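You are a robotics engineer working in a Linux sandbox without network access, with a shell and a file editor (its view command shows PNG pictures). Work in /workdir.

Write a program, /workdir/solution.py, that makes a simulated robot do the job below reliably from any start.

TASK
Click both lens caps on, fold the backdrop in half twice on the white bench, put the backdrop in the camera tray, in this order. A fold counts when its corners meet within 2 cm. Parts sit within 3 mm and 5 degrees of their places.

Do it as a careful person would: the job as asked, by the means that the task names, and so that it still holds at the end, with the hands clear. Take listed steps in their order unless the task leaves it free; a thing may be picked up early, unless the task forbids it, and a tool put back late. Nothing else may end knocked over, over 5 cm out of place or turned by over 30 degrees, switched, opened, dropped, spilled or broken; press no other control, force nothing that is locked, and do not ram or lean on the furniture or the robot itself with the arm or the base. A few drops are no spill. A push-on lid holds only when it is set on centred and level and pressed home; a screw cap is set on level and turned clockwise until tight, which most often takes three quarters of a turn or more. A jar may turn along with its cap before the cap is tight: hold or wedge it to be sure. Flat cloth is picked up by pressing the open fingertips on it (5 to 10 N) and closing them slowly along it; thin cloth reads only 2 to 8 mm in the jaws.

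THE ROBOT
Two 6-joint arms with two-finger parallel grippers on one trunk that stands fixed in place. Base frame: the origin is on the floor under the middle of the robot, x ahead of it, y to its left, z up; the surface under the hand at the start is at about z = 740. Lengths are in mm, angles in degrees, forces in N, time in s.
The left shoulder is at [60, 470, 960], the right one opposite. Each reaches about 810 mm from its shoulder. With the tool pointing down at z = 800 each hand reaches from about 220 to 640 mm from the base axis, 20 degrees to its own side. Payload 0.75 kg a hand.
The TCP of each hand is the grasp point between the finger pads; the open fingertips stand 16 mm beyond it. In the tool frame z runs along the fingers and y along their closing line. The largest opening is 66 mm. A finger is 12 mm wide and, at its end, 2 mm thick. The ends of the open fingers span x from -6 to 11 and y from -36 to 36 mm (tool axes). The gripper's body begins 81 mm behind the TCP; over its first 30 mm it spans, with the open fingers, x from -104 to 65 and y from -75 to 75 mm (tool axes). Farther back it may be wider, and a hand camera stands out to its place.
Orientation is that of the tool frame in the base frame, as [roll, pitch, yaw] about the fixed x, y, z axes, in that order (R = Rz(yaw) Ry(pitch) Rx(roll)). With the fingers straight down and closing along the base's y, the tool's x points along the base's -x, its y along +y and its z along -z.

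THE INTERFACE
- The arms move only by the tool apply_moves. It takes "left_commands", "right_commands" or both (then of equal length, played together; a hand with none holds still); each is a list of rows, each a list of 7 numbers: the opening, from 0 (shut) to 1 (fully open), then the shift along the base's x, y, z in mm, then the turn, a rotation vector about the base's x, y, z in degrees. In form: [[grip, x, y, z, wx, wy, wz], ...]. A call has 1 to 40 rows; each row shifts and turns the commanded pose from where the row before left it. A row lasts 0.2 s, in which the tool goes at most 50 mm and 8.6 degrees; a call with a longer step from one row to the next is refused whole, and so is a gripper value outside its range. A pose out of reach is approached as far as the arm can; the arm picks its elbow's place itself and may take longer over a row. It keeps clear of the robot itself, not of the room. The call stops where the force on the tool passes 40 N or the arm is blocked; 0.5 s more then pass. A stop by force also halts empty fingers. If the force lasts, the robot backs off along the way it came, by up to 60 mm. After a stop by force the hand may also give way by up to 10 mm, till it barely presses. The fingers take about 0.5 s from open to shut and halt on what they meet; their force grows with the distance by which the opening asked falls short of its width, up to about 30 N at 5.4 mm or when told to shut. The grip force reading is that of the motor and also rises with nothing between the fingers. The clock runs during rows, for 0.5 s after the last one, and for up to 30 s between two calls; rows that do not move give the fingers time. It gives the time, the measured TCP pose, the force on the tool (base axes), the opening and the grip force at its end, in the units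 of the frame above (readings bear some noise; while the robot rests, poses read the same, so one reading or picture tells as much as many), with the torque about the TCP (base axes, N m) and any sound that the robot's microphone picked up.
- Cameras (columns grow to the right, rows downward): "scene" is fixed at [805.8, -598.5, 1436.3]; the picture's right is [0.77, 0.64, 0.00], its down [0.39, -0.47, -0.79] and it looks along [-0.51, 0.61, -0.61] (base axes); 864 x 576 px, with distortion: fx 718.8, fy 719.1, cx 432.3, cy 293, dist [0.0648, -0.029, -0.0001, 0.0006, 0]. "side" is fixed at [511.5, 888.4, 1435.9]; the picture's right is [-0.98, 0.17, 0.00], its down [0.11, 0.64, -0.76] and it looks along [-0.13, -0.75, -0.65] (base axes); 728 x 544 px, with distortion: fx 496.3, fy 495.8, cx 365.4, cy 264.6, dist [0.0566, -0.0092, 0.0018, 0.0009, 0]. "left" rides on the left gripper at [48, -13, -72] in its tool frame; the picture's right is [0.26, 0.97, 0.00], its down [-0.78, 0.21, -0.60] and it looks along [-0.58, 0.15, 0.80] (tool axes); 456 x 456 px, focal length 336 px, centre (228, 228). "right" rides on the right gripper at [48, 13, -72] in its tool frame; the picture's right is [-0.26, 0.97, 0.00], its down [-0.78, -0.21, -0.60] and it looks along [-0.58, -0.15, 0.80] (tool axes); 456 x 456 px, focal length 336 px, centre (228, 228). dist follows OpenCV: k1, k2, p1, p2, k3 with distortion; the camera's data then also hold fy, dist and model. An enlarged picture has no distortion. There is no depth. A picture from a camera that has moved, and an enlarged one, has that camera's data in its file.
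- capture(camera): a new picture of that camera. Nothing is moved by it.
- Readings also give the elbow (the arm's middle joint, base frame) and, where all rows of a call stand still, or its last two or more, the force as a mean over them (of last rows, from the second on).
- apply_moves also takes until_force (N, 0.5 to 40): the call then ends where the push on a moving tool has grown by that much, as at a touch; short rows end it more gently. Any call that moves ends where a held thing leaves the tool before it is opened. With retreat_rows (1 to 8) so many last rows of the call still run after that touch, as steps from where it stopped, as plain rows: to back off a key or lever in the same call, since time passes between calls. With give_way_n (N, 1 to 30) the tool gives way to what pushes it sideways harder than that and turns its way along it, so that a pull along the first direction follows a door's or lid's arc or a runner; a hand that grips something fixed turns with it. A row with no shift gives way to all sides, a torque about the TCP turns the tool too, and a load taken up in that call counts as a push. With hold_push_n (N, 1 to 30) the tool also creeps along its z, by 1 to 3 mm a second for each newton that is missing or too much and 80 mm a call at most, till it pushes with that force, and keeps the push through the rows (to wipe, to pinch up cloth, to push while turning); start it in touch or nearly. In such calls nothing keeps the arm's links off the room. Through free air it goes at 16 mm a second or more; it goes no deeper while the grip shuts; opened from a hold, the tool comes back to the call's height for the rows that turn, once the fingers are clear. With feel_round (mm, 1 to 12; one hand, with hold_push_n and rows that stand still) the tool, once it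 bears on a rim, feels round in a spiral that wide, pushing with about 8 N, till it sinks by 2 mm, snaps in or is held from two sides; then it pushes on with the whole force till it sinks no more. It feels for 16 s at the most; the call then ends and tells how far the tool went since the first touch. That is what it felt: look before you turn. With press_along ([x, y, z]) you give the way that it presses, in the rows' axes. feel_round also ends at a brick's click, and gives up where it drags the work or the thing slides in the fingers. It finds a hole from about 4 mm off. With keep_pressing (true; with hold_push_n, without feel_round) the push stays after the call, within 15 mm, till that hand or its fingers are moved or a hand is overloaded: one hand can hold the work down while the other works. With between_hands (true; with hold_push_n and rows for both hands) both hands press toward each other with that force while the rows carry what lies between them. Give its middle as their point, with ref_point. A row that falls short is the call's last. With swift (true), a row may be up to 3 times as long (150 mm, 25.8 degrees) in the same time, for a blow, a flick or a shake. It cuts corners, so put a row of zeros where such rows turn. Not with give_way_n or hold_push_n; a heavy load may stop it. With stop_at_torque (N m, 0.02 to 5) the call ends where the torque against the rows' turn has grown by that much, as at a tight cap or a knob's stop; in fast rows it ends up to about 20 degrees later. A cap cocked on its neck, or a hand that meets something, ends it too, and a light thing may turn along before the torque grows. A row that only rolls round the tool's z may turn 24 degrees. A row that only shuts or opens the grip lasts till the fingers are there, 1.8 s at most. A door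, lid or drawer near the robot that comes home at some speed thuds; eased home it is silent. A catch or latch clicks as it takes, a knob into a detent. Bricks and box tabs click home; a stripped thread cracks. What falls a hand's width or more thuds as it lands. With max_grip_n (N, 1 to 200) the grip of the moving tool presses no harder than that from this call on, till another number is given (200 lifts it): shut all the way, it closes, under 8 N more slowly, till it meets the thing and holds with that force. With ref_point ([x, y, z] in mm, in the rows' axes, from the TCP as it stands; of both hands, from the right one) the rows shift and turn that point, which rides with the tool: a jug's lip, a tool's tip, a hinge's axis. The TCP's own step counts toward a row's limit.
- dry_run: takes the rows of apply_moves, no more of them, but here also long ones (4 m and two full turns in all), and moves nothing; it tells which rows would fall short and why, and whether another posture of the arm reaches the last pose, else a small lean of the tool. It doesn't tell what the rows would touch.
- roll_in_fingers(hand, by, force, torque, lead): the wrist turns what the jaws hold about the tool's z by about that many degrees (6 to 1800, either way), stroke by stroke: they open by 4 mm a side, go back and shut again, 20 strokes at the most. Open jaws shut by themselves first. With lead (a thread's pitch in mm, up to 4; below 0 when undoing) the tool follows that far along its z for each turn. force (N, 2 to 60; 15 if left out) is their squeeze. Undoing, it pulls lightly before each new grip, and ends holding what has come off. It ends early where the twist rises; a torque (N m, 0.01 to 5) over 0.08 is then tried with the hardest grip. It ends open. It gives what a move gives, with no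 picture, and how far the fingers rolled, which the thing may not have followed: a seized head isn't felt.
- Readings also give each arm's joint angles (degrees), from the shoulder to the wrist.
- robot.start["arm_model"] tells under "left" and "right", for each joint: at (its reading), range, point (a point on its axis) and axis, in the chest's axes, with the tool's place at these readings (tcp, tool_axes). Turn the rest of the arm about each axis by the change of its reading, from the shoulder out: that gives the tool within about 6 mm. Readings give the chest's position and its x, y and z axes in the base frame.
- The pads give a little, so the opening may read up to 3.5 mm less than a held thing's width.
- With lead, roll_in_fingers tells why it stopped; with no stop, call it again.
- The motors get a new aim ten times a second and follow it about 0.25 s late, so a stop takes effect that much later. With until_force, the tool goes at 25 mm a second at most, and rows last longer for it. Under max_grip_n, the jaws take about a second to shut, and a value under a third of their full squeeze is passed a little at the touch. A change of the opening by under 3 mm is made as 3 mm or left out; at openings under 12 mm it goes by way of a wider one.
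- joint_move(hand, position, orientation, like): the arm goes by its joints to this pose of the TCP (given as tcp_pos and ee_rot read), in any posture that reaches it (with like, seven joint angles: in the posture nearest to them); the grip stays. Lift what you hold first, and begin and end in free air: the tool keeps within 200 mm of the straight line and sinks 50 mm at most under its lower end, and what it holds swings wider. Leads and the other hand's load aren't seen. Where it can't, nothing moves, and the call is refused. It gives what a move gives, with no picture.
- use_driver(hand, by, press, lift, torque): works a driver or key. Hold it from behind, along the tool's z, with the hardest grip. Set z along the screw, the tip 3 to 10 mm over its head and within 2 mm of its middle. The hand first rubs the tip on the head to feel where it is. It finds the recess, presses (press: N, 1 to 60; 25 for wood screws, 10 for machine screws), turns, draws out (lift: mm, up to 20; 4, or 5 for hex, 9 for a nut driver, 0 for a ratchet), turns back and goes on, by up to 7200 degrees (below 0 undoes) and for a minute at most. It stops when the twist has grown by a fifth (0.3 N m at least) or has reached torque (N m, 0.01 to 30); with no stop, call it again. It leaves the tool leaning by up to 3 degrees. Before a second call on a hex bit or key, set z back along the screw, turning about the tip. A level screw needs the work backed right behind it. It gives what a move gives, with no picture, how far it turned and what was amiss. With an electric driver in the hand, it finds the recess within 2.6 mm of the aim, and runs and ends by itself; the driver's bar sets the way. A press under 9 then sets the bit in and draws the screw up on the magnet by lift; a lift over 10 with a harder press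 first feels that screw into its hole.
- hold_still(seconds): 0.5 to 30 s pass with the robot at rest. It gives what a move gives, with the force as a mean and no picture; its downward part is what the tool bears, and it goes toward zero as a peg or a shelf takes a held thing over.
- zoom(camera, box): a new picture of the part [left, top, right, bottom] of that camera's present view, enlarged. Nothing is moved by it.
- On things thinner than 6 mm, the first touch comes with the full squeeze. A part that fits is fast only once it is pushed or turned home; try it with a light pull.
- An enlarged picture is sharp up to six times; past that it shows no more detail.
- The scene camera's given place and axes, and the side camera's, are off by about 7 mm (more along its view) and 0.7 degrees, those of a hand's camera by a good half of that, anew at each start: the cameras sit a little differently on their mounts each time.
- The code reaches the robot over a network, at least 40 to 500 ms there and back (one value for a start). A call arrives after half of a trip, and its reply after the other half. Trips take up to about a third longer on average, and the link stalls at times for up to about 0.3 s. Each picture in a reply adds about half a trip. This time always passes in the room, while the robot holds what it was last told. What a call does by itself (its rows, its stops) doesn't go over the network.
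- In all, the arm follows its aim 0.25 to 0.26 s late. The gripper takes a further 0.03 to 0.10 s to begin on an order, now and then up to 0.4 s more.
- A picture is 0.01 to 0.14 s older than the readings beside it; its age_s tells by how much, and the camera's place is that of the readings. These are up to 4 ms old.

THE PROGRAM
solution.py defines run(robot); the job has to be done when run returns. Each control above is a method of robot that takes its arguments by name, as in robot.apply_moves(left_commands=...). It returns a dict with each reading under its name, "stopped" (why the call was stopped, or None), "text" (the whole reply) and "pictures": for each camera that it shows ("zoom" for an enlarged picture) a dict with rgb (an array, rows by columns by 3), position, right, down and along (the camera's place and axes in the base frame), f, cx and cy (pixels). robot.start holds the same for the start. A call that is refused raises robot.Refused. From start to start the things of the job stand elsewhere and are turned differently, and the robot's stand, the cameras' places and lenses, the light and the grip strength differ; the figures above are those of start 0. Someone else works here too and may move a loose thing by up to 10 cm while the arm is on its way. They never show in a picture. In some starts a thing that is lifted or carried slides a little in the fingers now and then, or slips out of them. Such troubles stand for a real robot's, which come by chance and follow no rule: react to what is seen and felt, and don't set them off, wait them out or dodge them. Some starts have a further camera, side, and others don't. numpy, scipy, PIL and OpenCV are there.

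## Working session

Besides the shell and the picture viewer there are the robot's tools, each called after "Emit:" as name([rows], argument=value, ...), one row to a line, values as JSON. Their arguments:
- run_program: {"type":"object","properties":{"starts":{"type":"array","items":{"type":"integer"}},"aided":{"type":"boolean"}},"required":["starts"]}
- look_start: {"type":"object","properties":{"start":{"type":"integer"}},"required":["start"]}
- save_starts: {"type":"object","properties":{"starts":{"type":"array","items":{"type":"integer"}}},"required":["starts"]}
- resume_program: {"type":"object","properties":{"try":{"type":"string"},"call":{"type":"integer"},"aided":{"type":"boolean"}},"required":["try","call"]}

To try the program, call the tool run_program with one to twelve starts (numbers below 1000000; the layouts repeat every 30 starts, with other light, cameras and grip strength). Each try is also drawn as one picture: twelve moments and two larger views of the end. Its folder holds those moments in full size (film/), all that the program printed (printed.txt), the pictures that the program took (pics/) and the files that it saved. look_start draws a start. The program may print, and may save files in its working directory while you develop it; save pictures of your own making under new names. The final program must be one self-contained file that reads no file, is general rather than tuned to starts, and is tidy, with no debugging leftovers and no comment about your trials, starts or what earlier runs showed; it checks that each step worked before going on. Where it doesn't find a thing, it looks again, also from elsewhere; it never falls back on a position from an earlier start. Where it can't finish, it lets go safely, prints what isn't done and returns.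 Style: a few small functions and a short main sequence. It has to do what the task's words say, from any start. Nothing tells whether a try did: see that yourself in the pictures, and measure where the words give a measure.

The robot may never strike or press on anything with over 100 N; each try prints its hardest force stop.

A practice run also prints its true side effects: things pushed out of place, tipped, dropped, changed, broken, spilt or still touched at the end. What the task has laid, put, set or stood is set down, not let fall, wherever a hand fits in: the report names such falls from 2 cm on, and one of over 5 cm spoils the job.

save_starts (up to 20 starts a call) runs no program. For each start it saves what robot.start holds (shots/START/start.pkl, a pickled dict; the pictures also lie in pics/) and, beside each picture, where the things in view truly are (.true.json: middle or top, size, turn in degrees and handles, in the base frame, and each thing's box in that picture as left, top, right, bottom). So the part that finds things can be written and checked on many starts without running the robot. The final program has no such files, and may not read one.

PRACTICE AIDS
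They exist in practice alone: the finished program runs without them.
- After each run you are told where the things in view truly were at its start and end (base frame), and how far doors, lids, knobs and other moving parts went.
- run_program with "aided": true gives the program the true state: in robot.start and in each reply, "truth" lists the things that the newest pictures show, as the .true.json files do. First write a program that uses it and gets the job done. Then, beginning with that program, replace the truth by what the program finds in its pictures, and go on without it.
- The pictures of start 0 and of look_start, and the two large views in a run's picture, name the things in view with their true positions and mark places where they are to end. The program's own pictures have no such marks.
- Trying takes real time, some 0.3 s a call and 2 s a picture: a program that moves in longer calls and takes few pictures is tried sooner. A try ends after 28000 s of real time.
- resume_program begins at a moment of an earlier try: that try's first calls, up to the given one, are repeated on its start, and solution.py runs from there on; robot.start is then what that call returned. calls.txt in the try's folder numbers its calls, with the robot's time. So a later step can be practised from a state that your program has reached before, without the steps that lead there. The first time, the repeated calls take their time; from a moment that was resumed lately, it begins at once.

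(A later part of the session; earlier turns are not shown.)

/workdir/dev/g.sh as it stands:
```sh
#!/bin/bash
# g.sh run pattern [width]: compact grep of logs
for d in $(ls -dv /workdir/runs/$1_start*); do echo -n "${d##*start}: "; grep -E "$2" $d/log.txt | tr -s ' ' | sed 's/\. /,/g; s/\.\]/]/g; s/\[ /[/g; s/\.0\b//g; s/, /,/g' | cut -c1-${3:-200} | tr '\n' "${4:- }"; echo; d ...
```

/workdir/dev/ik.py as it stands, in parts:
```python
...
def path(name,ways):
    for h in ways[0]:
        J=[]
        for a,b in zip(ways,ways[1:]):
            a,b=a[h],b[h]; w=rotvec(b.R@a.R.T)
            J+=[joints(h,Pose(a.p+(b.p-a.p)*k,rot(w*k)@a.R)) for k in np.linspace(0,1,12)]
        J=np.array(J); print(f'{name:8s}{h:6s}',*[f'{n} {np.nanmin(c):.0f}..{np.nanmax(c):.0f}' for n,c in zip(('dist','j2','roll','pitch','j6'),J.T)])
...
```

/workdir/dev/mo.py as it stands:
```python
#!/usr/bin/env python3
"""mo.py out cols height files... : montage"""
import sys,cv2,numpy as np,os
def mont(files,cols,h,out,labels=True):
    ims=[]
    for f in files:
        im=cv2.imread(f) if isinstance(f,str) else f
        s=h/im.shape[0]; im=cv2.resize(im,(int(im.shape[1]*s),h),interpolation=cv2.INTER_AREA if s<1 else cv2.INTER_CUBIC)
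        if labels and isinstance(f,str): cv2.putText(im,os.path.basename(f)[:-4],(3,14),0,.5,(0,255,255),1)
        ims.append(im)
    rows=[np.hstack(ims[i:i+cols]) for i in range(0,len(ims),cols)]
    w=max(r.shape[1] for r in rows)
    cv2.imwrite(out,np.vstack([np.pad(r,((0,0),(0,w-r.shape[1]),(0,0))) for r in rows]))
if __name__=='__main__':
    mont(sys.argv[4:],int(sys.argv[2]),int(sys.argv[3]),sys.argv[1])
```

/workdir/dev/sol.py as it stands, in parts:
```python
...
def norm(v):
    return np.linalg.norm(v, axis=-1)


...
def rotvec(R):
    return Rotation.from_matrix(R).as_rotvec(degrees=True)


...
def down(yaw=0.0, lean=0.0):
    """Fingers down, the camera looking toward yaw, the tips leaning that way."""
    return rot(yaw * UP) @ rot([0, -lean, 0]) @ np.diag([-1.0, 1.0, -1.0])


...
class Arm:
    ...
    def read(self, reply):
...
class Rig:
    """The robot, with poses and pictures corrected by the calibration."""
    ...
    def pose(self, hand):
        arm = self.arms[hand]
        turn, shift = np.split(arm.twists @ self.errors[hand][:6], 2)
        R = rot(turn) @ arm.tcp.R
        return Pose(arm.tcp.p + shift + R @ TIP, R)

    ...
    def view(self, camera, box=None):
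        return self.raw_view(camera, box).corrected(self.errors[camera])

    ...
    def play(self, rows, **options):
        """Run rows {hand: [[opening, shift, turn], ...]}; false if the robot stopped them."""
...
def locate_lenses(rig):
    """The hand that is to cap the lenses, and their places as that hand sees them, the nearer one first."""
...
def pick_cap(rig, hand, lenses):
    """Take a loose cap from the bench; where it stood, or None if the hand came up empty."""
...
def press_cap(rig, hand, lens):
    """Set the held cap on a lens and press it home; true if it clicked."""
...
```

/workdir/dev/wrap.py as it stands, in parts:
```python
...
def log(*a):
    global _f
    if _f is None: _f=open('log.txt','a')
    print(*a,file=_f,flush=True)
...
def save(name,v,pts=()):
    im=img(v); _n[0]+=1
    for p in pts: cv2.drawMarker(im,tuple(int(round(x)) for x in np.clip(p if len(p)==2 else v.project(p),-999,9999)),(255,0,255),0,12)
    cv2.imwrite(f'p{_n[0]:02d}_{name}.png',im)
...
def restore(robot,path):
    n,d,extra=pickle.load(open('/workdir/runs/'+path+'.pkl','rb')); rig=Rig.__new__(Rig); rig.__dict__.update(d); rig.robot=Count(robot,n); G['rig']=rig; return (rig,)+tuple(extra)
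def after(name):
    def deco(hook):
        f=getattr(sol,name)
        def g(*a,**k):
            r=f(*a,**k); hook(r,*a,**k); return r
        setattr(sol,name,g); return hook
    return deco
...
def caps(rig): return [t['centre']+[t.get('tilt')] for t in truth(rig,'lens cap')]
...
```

```bash
cd /workdir; dev/g.sh 042 '^REP (folded|end)|^ISP|TROUBLE' 50 | cut -c1-230; for s in 23 24 26; do echo == $s; grep -E '^(LENSES|PICK|PRESS|CAPS|EVENT|TROUBLE|ADJ)' runs/042_start$s/log.txt | tr -s ' ' | cut -c1-330; done; echo == 9; grep -E '^(FOUR|PAIR|FAR|OVER|REP [sfm])' runs/042_start9/log.txt | grep -v 'REP far' | tr -s ' ' | cut -c1-130
```

```text
9: REP folded 36 [[11,6],[1,5],[-1,-5],[21,23]] at [5 ISPACKET True [205,176,192,175] REP end 36 [[12,19],[1,5],[-1,-5],[18,25]] at [530 ISPACKET True [194,167,202,172] 
12: REP folded 13 [[-5,-8],[0,4],[0,-4],[0,4]] at [557 ISPACKET True [200,163,201,175] REP end 9 [[-2,5],[0,1],[0,-1],[-2,8]] at [535,297 ISPACKET True [195,162,195,170] 
19: REP folded 18 [[-11,-9],[1,4],[-1,-4],[-2,0]] at [ ISPACKET True [201,163,199,179] REP end 11 [[-8,-2],[0,2],[0,-2],[-4,2]] at [529,3 ISPACKET True [190,163,197,173] 
21: REP folded 12 [[-4,-7],[0,3],[0,-3],[4,1]] at [553 ISPACKET True [203,160,203,177] REP end 6 [[1,2],[0,2],[0,-2],[3,4]] at [527,296,7 ISPACKET True [197,164,199,170] 
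22: REP folded 20 [[-9,-13],[1,4],[-1,-4],[-2,-6]] at  ISPACKET True [200,156,208,175] REP end 9 [[-4,-6],[0,1],[0,-1],[0,-4]] at [526,30 ISPACKET True [193,164,198,170] 
23: REP folded 14 [[-10,-9],[-1,2],[1,-2],[-5,-4]] at  ISPACKET True [197,161,197,175] REP end 9 [[-8,-2],[0,1],[0,-1],[-6,-1]] at [531,3 ISPACKET True [198,162,197,168] 
24: TROUBLE capping the lenses no loose lens cap was f 
25: REP folded 20 [[-10,-13],[0,4],[0,-4],[-3,-6]] at  ISPACKET True [201,163,196,177] REP end 10 [[-8,-2],[0,0],[0,0],[-4,0]] at [523,29 ISPACKET True [199,166,180,172] 
26: REP folded 16 [[-7,-12],[0,3],[0,-3],[-2,-4]] at [ ISPACKET True [204,156,204,174] REP end 6 [[-2,-2],[0,2],[0,-2],[0,0]] at [528,299 ISPACKET True [196,168,175,166] 
27: REP folded 17 [[-4,-14],[0,2],[0,-2],[3,-5]] at [5 ISPACKET True [199,161,207,177] REP end 8 [[1,-7],[-1,0],[1,0],[4,-3]] at [528,304 ISPACKET True [196,164,199,176] 
28: REP folded 14 [[-7,-8],[1,4],[-1,-4],[2,3]] at [55 ISPACKET True [200,159,203,177] REP end 9 [[-1,4],[1,2],[-1,-2],[2,8]] at [525,295 ISPACKET True [191,169,182,170] 
29: REP folded 14 [[-6,-10],[0,2],[0,-2],[1,-2]] at [5 ISPACKET True [204,159,202,177] REP end 5 [[2,0],[0,0],[0,0],[2,-2]] at [536,304,7 ISPACKET True [197,167,197,173] 
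== 23
ADJ {'left': 9, 'right': 7, 'scene': 4} gap med/max 0.4 1.1
ADJ {'left': 9, 'right': 8, 'scene': 4} gap med/max 0.4 1.0
LENSES right [[471.2, -285.2, 825.4], [538.9, -285.1, 825.6]]
PICK True 39.8
CAPS [[370.0, -190.0, 865.0, 2], [295.0, -289.0, 747.0, 0]] t 37.0
EVENT call 46 t 46.7 stopped in row 8 (right hand): it sank and bears again, or is held from two sides; the commanded pose is now the measured one heard: snap stopped in row 8 (right hand): it sank and bears again, or is held from two sides; the commanded pose is now the measured one
PRESS True
PICK True 39.8
CAPS [[461.0, -290.0, 821.0, 0], [291.0, -289.0, 877.0, 1]] t 63.7
EVENT call 70 t 74.6 stopped in row 8 (right hand): it sank and bears again, or is held from two sides; the commanded pose is now the measured one heard: snap stopped in row 8 (right hand): it sank and bears again, or is held from two sides; the commanded pose is now the measured one
PRESS True
CAPS [[461.0, -290.0, 821.0, 0], [529.0, -290.0, 821.0, 0]]
EVENT call 87 t 92.5 None heard: pop
== 24
ADJ {'left': 9, 'right': 9, 'scene': 4} gap med/max 0.4 1.0
ADJ {'left': 9, 'right': 9, 'scene': 4} gap med/max 0.4 1.0
LENSES right [[464.2, -286.2, 825.7], [532.0, -285.6, 825.9]]
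PICK True 39.9
CAPS [[410.0, -165.0, 747.0, 0], [329.0, -226.0, 872.0, 1]] t 36.5
EVENT call 46 t 47.0 stopped in row 8 (right hand): it sank and bears again, or is held from two sides; the commanded pose is now the measured one stopped in row 8 (right hand): it sank and bears again, or is held from two sides; the commanded pose is now the measured one
EVENT call 47 t 56.2 stopped in row 8 (right hand): it sank and bears again, or is held from two sides; the commanded pose is now the measured one stopped in row 8 (right hand): it sank and bears again, or is held from two sides; the commanded pose is now the measured one
PRESS False
PICK True 39.7
CAPS [[409.0, -169.0, 866.0, 2], [486.0, -284.0, 808.0, 90]] t 76.3
EVENT call 72 t 87.2 stopped in row 8 (right hand): it sank and bears again, or is held from two sides; the commanded pose is now the measured one heard: snap stopped in row 8 (right hand): it sank and bears again, or is held from two sides; the commanded pose is now the measured one
PRESS True
TROUBLE capping the lenses no loose lens cap was found
== 26
ADJ {'left': 10, 'right': 9, 'scene': 4} gap med/max 0.5 1.4
ADJ {'left': 10, 'right': 9, 'scene': 4} gap med/max 0.5 1.3
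LENSES right [[452.7, -290.9, 826.1], [520.7, -291.3, 826.1]]
PICK False 66.1
CAPS [[300.0, -179.0, 747.0, 0], [318.0, -276.0, 747.0, 0]] t 35.5
PICK True 39.5
CAPS [[300.0, -179.0, 747.0, 0], [309.0, -279.0, 874.0, 2]] t 52.5
EVENT call 63 t 72.3 stopped in row 8 (right hand): it sank and bears again, or is held from two sides; the commanded pose is now the measured one heard: snap stopped in row 8 (right hand): it sank and bears again, or is held from two sides; the commanded pose is now the measured one
PRESS True
PICK True 39.1
CAPS [[296.0, -183.0, 873.0, 2], [461.0, -290.0, 821.0, 0]] t 92.0
EVENT call 87 t 104.3 stopped in row 8 (right hand): it sank and bears again, or is held from two sides; the commanded pose is now the measured one heard: snap stopped in row 8 (right hand): it sank and bears again, or is held from two sides; the commanded pose is now the measured one
PRESS True
CAPS [[529.0, -290.0, 821.0, 0], [461.0, -290.0, 821.0, 0]]
== 9
FOUR [283. 237. 288. 242.] [[4, 2], [4, 3], [3, 3], [2, 3]]
FOUR [389. 278. 401. 328.] [[3, 2], [4, 3], [2, 3], [2, 3]]
FOUR [386. 327. 399. 325.] [[2, 2], [4, 3], [3, 3], [1, 4]]
PAIR [-1. 6.] [0. 4.]
FAR [ 557.2 -170.9] [[-38, -395], [2, 3], [2, 7], [-39, -389]]
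OVER [39. 39.] [[27, 41], [41, 52], [1, 4]] hand [-105. 41. 20.]
REP stroked 49 [[21, 27], [0, 3], [0, -3], [26, 38]] at [561, -177, 744]
FAR [ 563.4 -170.9] [[-22, -22], [2, 0], [2, 6], [-28, -31]]
OVER [28. 28.] [[21, 30], [26, 40], [-1, 6]] hand [-116. 38. 20.]
OVER [17. -6.] [[16, 13], [24, 32], [3, 10]] hand [-123. 9. 31.]
OVER [ 9. -17.] [[16, 13], [24, 32], [3, 10]] hand [-123. 9. 31.]
OVER [ 7. -17.] [[13, 10], [22, 27], [3, 10]] hand [-128. 11. 22.]
REP matched 35 [[12, 5], [1, 5], [-1, -5], [21, 22]] at [551, -192, 743]
REP folded 36 [[11, 6], [1, 5], [-1, -5], [21, 23]] at [551, -192, 743]
REP scooped 35 [[11, 6], [1, 5], [-1, -5], [21, 22]] at [551, -193, 743]
```

```bash
cd /workdir; python3 dev/mo.py m.png 6 300 runs/042_start9/p*_lay*.png runs/042_start9/p*_far.png runs/042_start9/p*_over.png runs/042_start9/p*_packet.png
```

```text
(no output)
```

View /workdir/m.png

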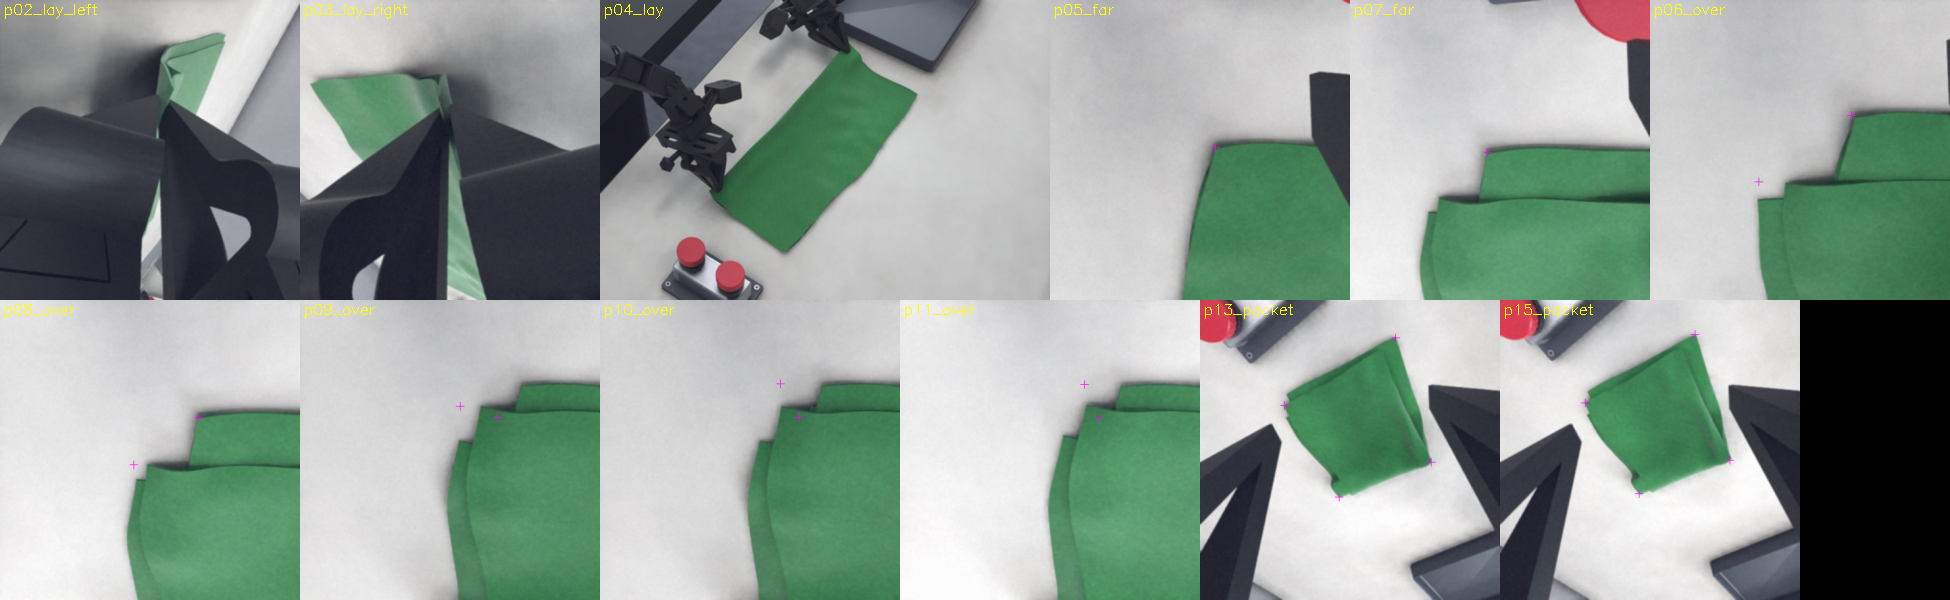

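```bash
cd /workdir; for s in 12 19 21 22 23 25 26 27 28 29; do echo -n "$s: "; grep -E '^(OVER|REP (stroked|matched))' runs/042_start$s/log.txt | tr -s ' ' | sed -E 's/REP (s|m)[a-z]* [0-9]+ .* at \[([0-9]+), (-?[0-9]+).*/\1@\2,\3/; s/OVER //; s/\. ?/ /g; s/, /,/g; s/hand /h/; s/,\[[-0-9,]*\]\]/]/; s/\[ /[/g; s/ \]/]/g; s/\[\[/(/; s/\],\[/|/; s/\]\]/)/' | tr '\n' ';'; echo; done; sed -n '75,92p' runs/042_start23/calls.txt | tr '\n' ';'; grep -E "touch|FOUR" runs/042_start23/log.txt | head -7 | tr -s ' '| cut -c1-100; grep MV runs/042_start21/log.txt runs/042_start29/log.txt -h | tr -s ' '
```

```text
12: [37 29] (34,32|39,44) h[-105 36 20];s@558,-176;[27 20] (23,22|25,33) h[-116 34 20];[17 -6] (10,-3|15,11) h[-125 16 23];[17 -6] (10,-3|15,11) h[-125 16 23];[9 -7] (1,-4|6,9) h[-136 25 20];[2 -8] (-6,-5|0,7) h[-142 29 19];m@557,-178;
19: [35 38] (23,41|35,49) h[-112 44 20];s@562,-169;[28 31] (21,32|24,37) h[-120 43 20];[16 -2] (6,-3|14,6) h[-130 15 23];[15 -7] (6,-3|14,6) h[-130 15 23];[9 -6] (-1,-3|7,7) h[-139 24 19];[3 -8] (-8,-4|1,5) h[-147 27 18];m@559,-172;
21: [36 30] (28,33|36,44) h[-111 42 20];s@554,-164;[36 27] (28,29|32,37) h[-112 42 20];[17 -5] (6,-3|14,8) h[-130 21 24];[17 -5] (6,-3|14,8) h[-130 21 24];[6 -7] (-6,-5|4,4) h[-142 31 18];m@553,-166;
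22: [38 32] (30,36|39,45) h[-108 45 15];s@550,-178;[32 26] (26,28|28,33) h[-115 46 16];[14 -12] (7,-9|12,-1) h[-129 23 25];[14 -13] (7,-9|12,-1) h[-129 23 25];[10 -12] (2,-9|7,-1) h[-137 32 15];[1 -12] (-8,-10|-2,-2) h[-145 36 13];m@547,-181;
23: [33 29] (22,31|33,38) h[-111 36 22];s@545,-175;[33 25] (26,28|29,31) h[-112 41 21];[15 -6] (5,-6|9,0) h[-128 22 23];[15 -7] (5,-6|9,0) h[-128 22 23];[8 -6] (-3,-6|2,-1) h[-138 31 15];[2 -7] (-11,-6|-5,-1) h[-145 34 15];m@544,-175;
25: [32 30] (21,30|32,39) h[-113 38 17];s@560,-172;[32 29] (25,31|28,35) h[-114 36 18];[16 -10] (6,-9|12,-1) h[-127 12 26];[16 -10] (6,-9|12,-1) h[-127 12 26];[9 -9] (-2,-8|4,-1) h[-137 23 16];[1 -10] (-11,-9|-3,-2) h[-145 27 14];m@558,-173;
26: [36 26] (27,28|36,40) h[-110 34 16];s@568,-165;[32 22] (27,26|30,32) h[-114 32 17];[14 -8] (6,-6|11,2) h[-128 12 31];[14 -8] (6,-6|11,2) h[-128 12 31];[10 -9] (0,-8|6,1) h[-138 19 15];[3 -9] (-7,-9|-1,-1) h[-143 23 20];m@568,-165;
27: [45 35] (37,39|47,49) h[-102 40 20];s@543,-182;[45 25] (39,32|43,36) h[-102 43 19];[17 4] (6,2|11,7) h[-132 29 19];[12 -2] (-1,-11|5,-2) h[-134 17 30];[9 -12] (-1,-11|5,-2) h[-134 17 30];[8 -13] (-2,-11|5,-2) h[-138 21 20];[6 -13] (-4,-10|2,-3) h[-140 24 19];m@541,-183;
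28: [42 37] (33,38|44,52) h[-106 44 18];s@561,-175;[31 22] (23,24|29,34) h[-117 41 18];[17 -3] (9,2|16,12) h[-130 23 22];[17 -4] (9,2|16,12) h[-130 23 22];[5 -8] (-6,-5|4,6) h[-143 31 16];m@559,-177;
29: [50 31] (43,37|52,49) h[-97 38 19];s@547,-181;[45 25] (41,28|44,36) h[-102 36 18];[15 -2] (10,-1|15,8) h[-132 25 17];[14 -5] (10,-1|15,8) h[-132 25 17];[3 -9] (-6,-8|0,0) h[-145 29 20];m@544,-183;
75 77.9 s zoom;76 78.1 s zoom;77 80.2 s apply_moves;78 80.3 s zoom;79 80.4 s zoom;80 80.6 s zoom;81 83.7 s apply_moves;82 85.1 s apply_moves;83 86.3 s apply_moves;84 87.3 s apply_moves;85 88.8 s apply_moves;86 91.2 s apply_moves;87 92.5 s apply_moves;88 94.8 s apply_moves;89 94.8 s zoom;90 95.0 s zoom;91 95.1 s zoom;92 98.0 s apply_moves;FOUR [281. 236. 288. 242.] [[11, 1], [12, 4], [11, 3], [9, 2]]
 88.8 touch l p[385.2 132.3 740.3] lag[-4.5 4.5 4. ] F[-5.3 5.5 5.5] w0.0
 88.8 touch r p[625.8 -70.9 745. ] lag[0.7 1.3 7.9] F[-13. -9.2 8.9] w0.0
FOUR [386. 282. 400. 327.] [[9, 2], [11, 4], [10, 4], [10, 2]]
 103.3 touch l p[601.9 186.1 742.7] lag[-3.2 2.9 1.7] F[-0.4 0. 3.6] w0.0
 103.3 touch r p[ 369. -132.6 740.9] lag[ 4.1 4.1 12.4] F[-1.7 -0.9 7.8] w0.0
FOUR [378. 326. 395. 327.] [[9, 3], [11, 4], [10, 4], [9, 2]]
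MV [471. 100. 755.] F [ 7.4 -4.4 -6.8] tray [[465.0, 405.0]]
MV [473. 203. 785.] F [ 6.6 -3.8 -7. ] tray [[465.0, 417.0]]
MV [474. 272. 791.] F [ 7.4 -2.6 -6.7] tray [[465.0, 417.0]]
MV [478. 331. 791.] F [ 5.1 -1. -3.1] tray [[465.0, 417.0]]
MV [476. 380. 785.] F [-6.6 -2. 2.4] tray [[465.0, 417.0]]
MV [475. 417. 776.] F [-4.4 -1.2 3.5] tray [[465.0, 417.0]]
MV [474. 444. 765.] F [-6.9 -2.2 3. ] tray [[465.0, 417.0]]
MV [466. 447. 878.] F [-1.2 0.5 -6.4] tray [[465.0, 417.0]]
MV [469. 103. 763.] F [ 7.9 -4.8 -6.9] tray [[465.0, 405.0]]
MV [461. 215. 785.] F [ 7.3 -2.7 -6.2] tray [[465.0, 414.0]]
MV [460. 284. 790.] F [ 7.4 -2.1 -7.4] tray [[465.0, 414.0]]
MV [462. 341. 792.] F [ 0.3 -0.9 -1.9] tray [[465.0, 414.0]]
MV [462. 392. 787.] F [-7.7 -3.1 2.4] tray [[465.0, 414.0]]
MV [458. 430. 775.] F [-6.9 -1.9 2.8] tray [[465.0, 414.0]]
MV [458. 455. 766.] F [-7.1 -4.1 4.9] tray [[465.0, 414.0]]
MV [446. 467. 877.] F [ 0.9 -1. -5.9] tray [[464.0, 414.0]]
```

```bash
cd /workdir; ls runs/042_start24/pics | grep png | tr '\n' ' '; ls runs/042_start24/film runs/042_start23/film | tr '\n' ' '; sed -n '36,56p' runs/042_start24/calls.txt | tr '\n' ';'
```

```text
000_left.png 000_right.png 000_scene.png 000_side.png 001_zoom.png 002_zoom.png 005_zoom.png 006_zoom.png 010_zoom.png 011_zoom.png 014_zoom.png 015_zoom.png 019_zoom.png 020_zoom.png 023_zoom.png 025_zoom.png 026_zoom.png 028_zoom.png 029_zoom.png 032_zoom.png 034_zoom.png 036_zoom.png 037_zoom.png 048_zoom.png 049_zoom.png 061_zoom.png 062_zoom.png 064_zoom.png 066_zoom.png 069_zoom.png 070_zoom.png 080_zoom.png 081_zoom.png 089_zoom.png 090_zoom.png 092_zoom.png 094_zoom.png 096_zoom.png 097_zoom.png 099_zoom.png 100_zoom.png 103_zoom.png 104_zoom.png 106_zoom.png 107_zoom.png 108_zoom.png 109_zoom.png runs/042_start23/film: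 00_0s.png 01_19s.png 02_37s.png 03_50s.png 04_67s.png 05_84s.png 06_101s.png 07_121s.png 08_145s.png 09_161s.png 10_191s.png 11_222s.png  runs/042_start24/film: 00_0s.png 01_11s.png 02_19s.png 03_29s.png 04_40s.png 05_47s.png 06_62s.png 07_68s.png 08_80s.png 09_92s.png 10_98s.png 11_107s.png 36 32.1 s apply_moves;37 34.5 s apply_moves;38 36.5 s apply_moves;39 38.7 s apply_moves;40 40.1 s apply_moves;41 40.1 s zoom;42 40.3 s zoom;43 41.5 s apply_moves;44 42.5 s apply_moves;45 43.5 s apply_moves;46 47.0 s apply_moves;47 56.2 s apply_moves;48 57.8 s apply_moves;49 60.0 s apply_moves;50 61.6 s apply_moves;51 61.7 s zoom;52 61.9 s zoom;53 63.3 s apply_moves;54 63.4 s zoom;55 64.8 s apply_moves;56 64.9 s zoom;
```

```bash
cd /workdir
python3 dev/mo.py m.png 4 400 runs/042_start24/pics/{032,034,037,048,049,061,062}_zoom.png runs/042_start24/film/05*
```

```text
(no output)
```

View /workdir/m.png

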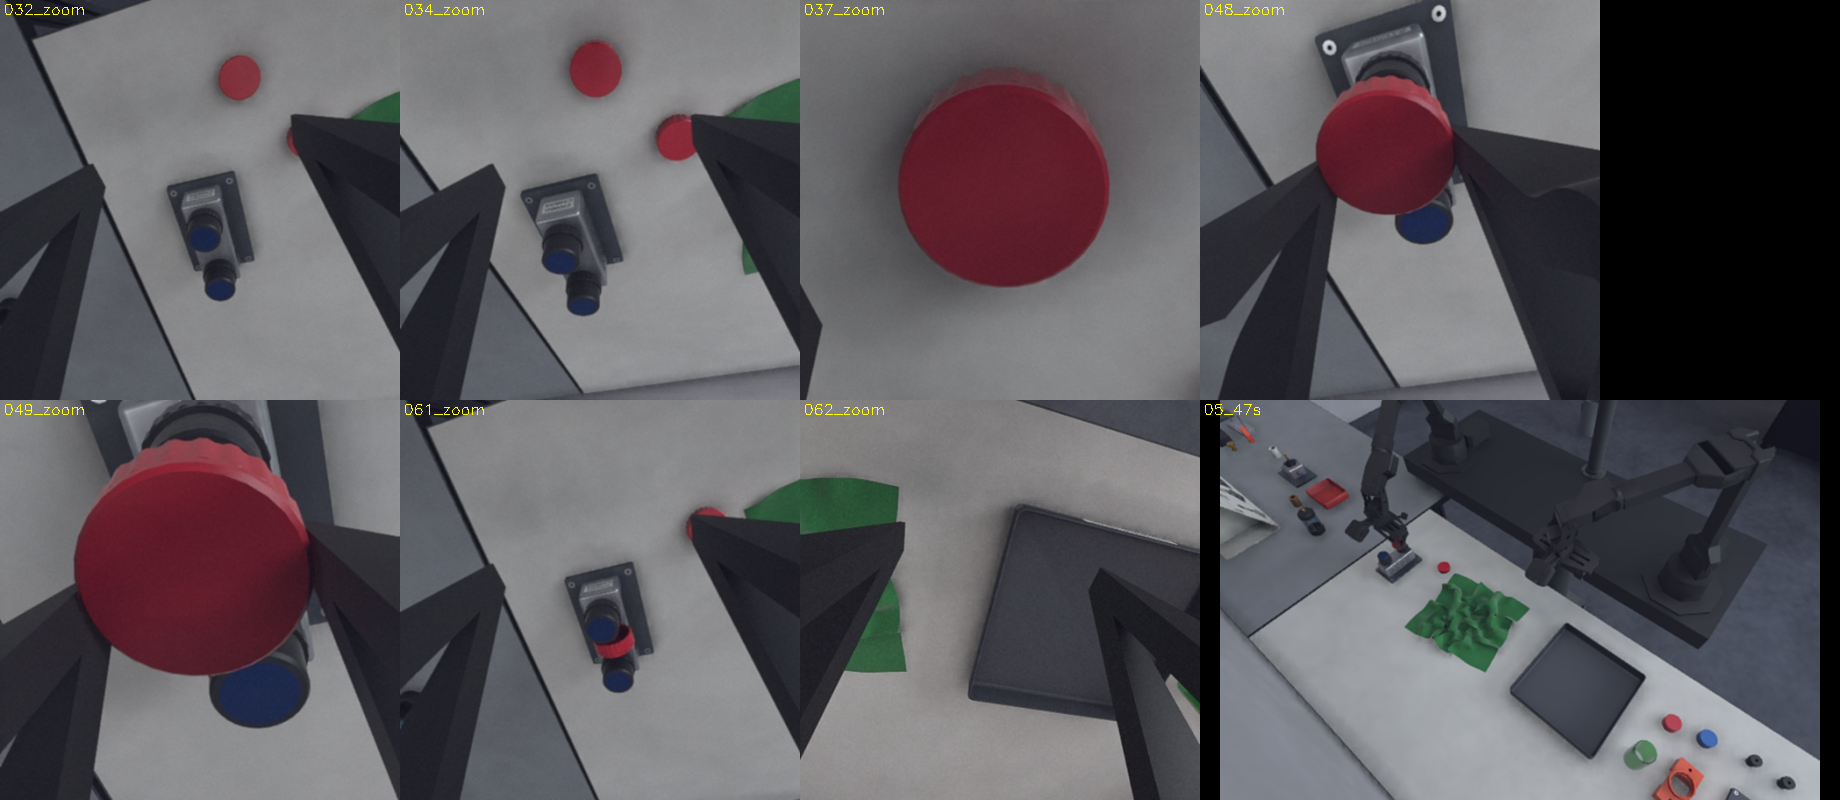

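```bash
cd /workdir; grep CHECK runs/042_start24/log.txt; cat >> dev/wrap.py <<'E'
_pl=Rig.play
def pl(rig,rows,**k):
    r=_pl(rig,rows,**k)
    if G.get('captrace'):
        a=rig.arms['right']; p=rig.pose('right'); t=rig.reply['text']
        near=sorted(caps(rig),key=lambda c:norm(np.array(c[:3])-p.p))[:1]
        log('PL',rig.robot.n,rig.reply['t'],p.p,'tilt',(rotvec(p.R@down().T))[:2],'lag',a.tcp.p-a.aim.p,'F',a.force,'w',a.width,near,*([l[:200] for l in t.split('\n') if not l.startswith(('t:','left_','right_','chest','left joints','right joints','stops so'))] if k else []))
    return r
Rig.play=pl
_pc=sol.press_cap
def pc(*a):
    G['captrace']=True; r=_pc(*a); G['captrace']=False; return r
sol.press_cap=pc
@after('find_caps')
def _(r,view,*a):
    if G.get('captrace'): log('TOP',r)
E
cat > solution.py <<'E'
import sys; sys.path.insert(0,'/workdir/dev')
from wrap import *
def run(robot):
    rig,=restore(robot,'042_start24/cal')
    hand,lenses=sol.locate_lenses(rig)
    sol.pick_cap(rig,hand,lenses); sol.press_cap(rig,hand,lenses[0]); save('after',rig.view('right'))
E
```

```text
CHECK cal 18 t 12.1
```

Emit:
resume_program(try="042_start24", call=18, aided=true)

```text
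start 24: the program ran to its end; ended at 48 s after 36 calls; force stops 0; side effects: cam cap1 is still touched; picture: runs/043_start24/film.png
truly, at the start (base frame, mm): lens cap middle [410.0, -165.0, 747.0], turned -57.0 degrees; lens cap middle [333.0, -223.0, 747.0], turned -97.0 degrees; backdrop middle [495.0, 29.0, 751.0], its own corners [[350.0, 154.0, 741.0], [403.0, -125.0, 741.0], [639.0, -96.0, 741.0], [592.0, 188.0, 741.0]], 53% lying open; white bench top [595.0, 470.0, 740.0], turned -90.0 degrees; backdrop tray top [465.0, 405.0, 744.0], turned -90.0 degrees; camera tray middle [465.0, 405.0, 757.0], turned -90.0 degrees
truly, at the end (base frame, mm): lens cap middle [410.0, -165.0, 747.0], turned -57.0 degrees; lens cap middle [461.0, -290.0, 821.0], turned -97.0 degrees; backdrop middle [495.0, 29.0, 751.0], its own corners [[350.0, 154.0, 741.0], [403.0, -125.0, 741.0], [639.0, -96.0, 741.0], [592.0, 188.0, 741.0]], 53% lying open; white bench top [595.0, 470.0, 740.0], turned -90.0 degrees; backdrop tray top [465.0, 405.0, 744.0], turned -90.0 degrees; camera tray middle [465.0, 405.0, 757.0], turned -90.0 degrees; filter bowl middle [575.0, -630.0, 790.0], turned -90.0 degrees
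```

```bash
cd /workdir; cat $(ls -dt runs/*|head -1)/log.txt | grep -v EVENT | tr -s ' ' | cut -c1-700
```

```text
LENSES right [[464.3, -286.3, 825.8], [531.9, -285.7, 825.9]]
PICK True 39.7
CAPS [[410.0, -165.0, 747.0, 0], [331.0, -225.0, 872.0, 1]] t 32.0
PL 39 34.2 [ 460.8 -285. 878.9] tilt [-0.1 0.2] lag [-4.1 1.1 3. ] F [-10.2 -4.2 -0.9] w 39.7 [[456.0, -289.0, 883.0, 1]]
PL 40 35.6 [ 463.1 -285.2 865. ] tilt [ 0.6 -0.5] lag [-1.3 0.7 7.3] F [2.1 2. 4. ] w 39.7 [[458.0, -290.0, 869.0, 1]]
TOP [array([ 461.5, -286.1, 874.8])]
PL 43 37.1 [ 463.8 -286.3 847.5] tilt [0.2 0.4] lag [-3.3 -0.3 6.8] F [-3.1 -1.3 3.5] w 39.7 [[459.0, -290.0, 851.0, 1]]
PL 44 38.1 [ 465.3 -286.4 837.4] tilt [-0.1 0.5] lag [-3.8 -1.4 4.2] F [-5.3 -2.3 3.2] w 39.7 [[461.0, -291.0, 841.0, 1]]
PL 45 38.9 [ 469.4 -285. 835.9] tilt [ 0.3 -0.6] lag [-0.5 -1.2 7. ] F [2.9 0.1 3.5] w 39.7 [[464.0, -289.0, 840.0, 1]]
PL 46 40.1 [ 457.9 -289.5 861.8] tilt [-0.5 1.6] lag [ -6.1 -2.6 -14. ] F [-1.6 0.7 -5.4] w 39.7 [[453.0, -293.0, 866.0, 2]]
PL 47 41.2 [ 464.1 -286.3 861.7] tilt [ 0.4 -0.2] lag [-0.2 -0.4 3.8] F [4.2 2.1 2.3] w 39.7 [[459.0, -290.0, 865.0, 1]]
TOP [array([ 462.6, -286.3, 872.3])]
PL 50 42.7 [ 465.2 -285.6 850. ] tilt [0.5 0.1] lag [-0.7 0.1 6.6] F [-2.3 0. 2.6] w 39.7 [[460.0, -290.0, 854.0, 1]]
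PL 51 43.7 [ 466.9 -285.9 840.5] tilt [ 0.3 -0.3] lag [0.3 0.3 7.9] F [2.3 0.8 4. ] w 39.7 [[462.0, -290.0, 844.0, 1]]
PL 52 44.7 [ 466.9 -287.6 831.1] tilt [-0.2 -0.1] lag [ 1.2 -1. 6.8] F [1.4 0.2 3. ] w 39.7 [[462.0, -292.0, 835.0, 0]]
PL 53 47.4 [ 466.2 -285.7 816.7] tilt [-0. -0.2] lag [0. 0. 0.] F [-1.7 -0.8 0.7] w 39.7 [[461.0, -290.0, 821.0, 0]] the right tool went since the first touch: [-0.4, 0.1, -0.9] heard: snap stopped in row 8 (right hand): it sank and bears again, or is held from two sides; the commanded pose is now the measured one
PRESS True
```

```bash
cd /workdir; cat > solution.py <<'E'
import sys; sys.path.insert(0,'/workdir/dev')
from wrap import *
def run(robot):
    rig,=restore(robot,'042_start24/cal'); rig.reply=robot.start
    for a in rig.arms.values(): a.read(robot.start); a.aim=a.tcp
    rig.arms['right'].opening=0
    log('START',rig.pose('right').p,rig.arms['right'].width,rig.arms['right'].force,caps(rig)); G['captrace']=True
    for force in (20,30):
        rig.play({'right': [np.zeros(7)] * 8}, hold_push_n=force, feel_round=5); save('after',rig.view('right'))
E
```

```text
(no output)
```

Emit:
resume_program(try="042_start24", call=45, aided=true)

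```text
start 24: the program ran to its end; ended at 57 s after 4 calls; force stops 0; side effects: cam cap1 is still touched; picture: runs/044_start24/film.png
truly, at the start (base frame, mm): lens cap middle [410.0, -165.0, 747.0], turned -57.0 degrees; lens cap middle [333.0, -223.0, 747.0], turned -97.0 degrees; backdrop middle [495.0, 29.0, 751.0], its own corners [[350.0, 154.0, 741.0], [403.0, -125.0, 741.0], [639.0, -96.0, 741.0], [592.0, 188.0, 741.0]], 53% lying open; white bench top [595.0, 470.0, 740.0], turned -90.0 degrees; backdrop tray top [465.0, 405.0, 744.0], turned -90.0 degrees; camera tray middle [465.0, 405.0, 757.0], turned -90.0 degrees
truly, at the end (base frame, mm): lens cap middle [410.0, -165.0, 747.0], turned -57.0 degrees; lens cap middle [481.0, -290.0, 816.0], turned -92.0 degrees; backdrop middle [495.0, 29.0, 751.0], its own corners [[350.0, 154.0, 741.0], [403.0, -125.0, 741.0], [639.0, -96.0, 741.0], [592.0, 188.0, 741.0]], 53% lying open; white bench top [595.0, 470.0, 740.0], turned -90.0 degrees; backdrop tray top [465.0, 405.0, 744.0], turned -90.0 degrees; camera tray middle [465.0, 405.0, 757.0], turned -90.0 degrees; filter bowl middle [575.0, -630.0, 790.0], turned -90.0 degrees
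```

```bash
cd /workdir; cat $(ls -dt runs/*|head -1)/log.txt | grep -v EVENT | tr -s ' ' | cut -c1-400
```

```text
START [ 469. -285.8 833.7] 39.9 [-2. -2.6 2.9] [[410.0, -165.0, 747.0, 0], [463.0, -290.0, 837.0, 0]]
PL 19 47.2 [ 475.5 -285.4 819.6] tilt [ 0.4 -1.8] lag [0. 0. 0.] F [-2.5 -1.7 3.7] w 39.7 [[467.0, -290.0, 825.0, 31]] the right tool went since the first touch: [3.4, -0.5, -8.8] stopped in row 8 (right hand): it sank and bears again, or is held from two sides; the commanded pose is now the measured one
PL 21 56.5 [ 482.1 -285.5 790.2] tilt [-0.4 0.6] lag [0. 0. 0.] F [-6.2 -2. 1.4] w 35.1 [[481.0, -290.0, 816.0, 70]] the right tool went since the first touch: [6.8, 0.0, -29.5] stopped in row 8 (right hand): it sank and bears again, or is held from two sides; the commanded pose is now the measured one
```

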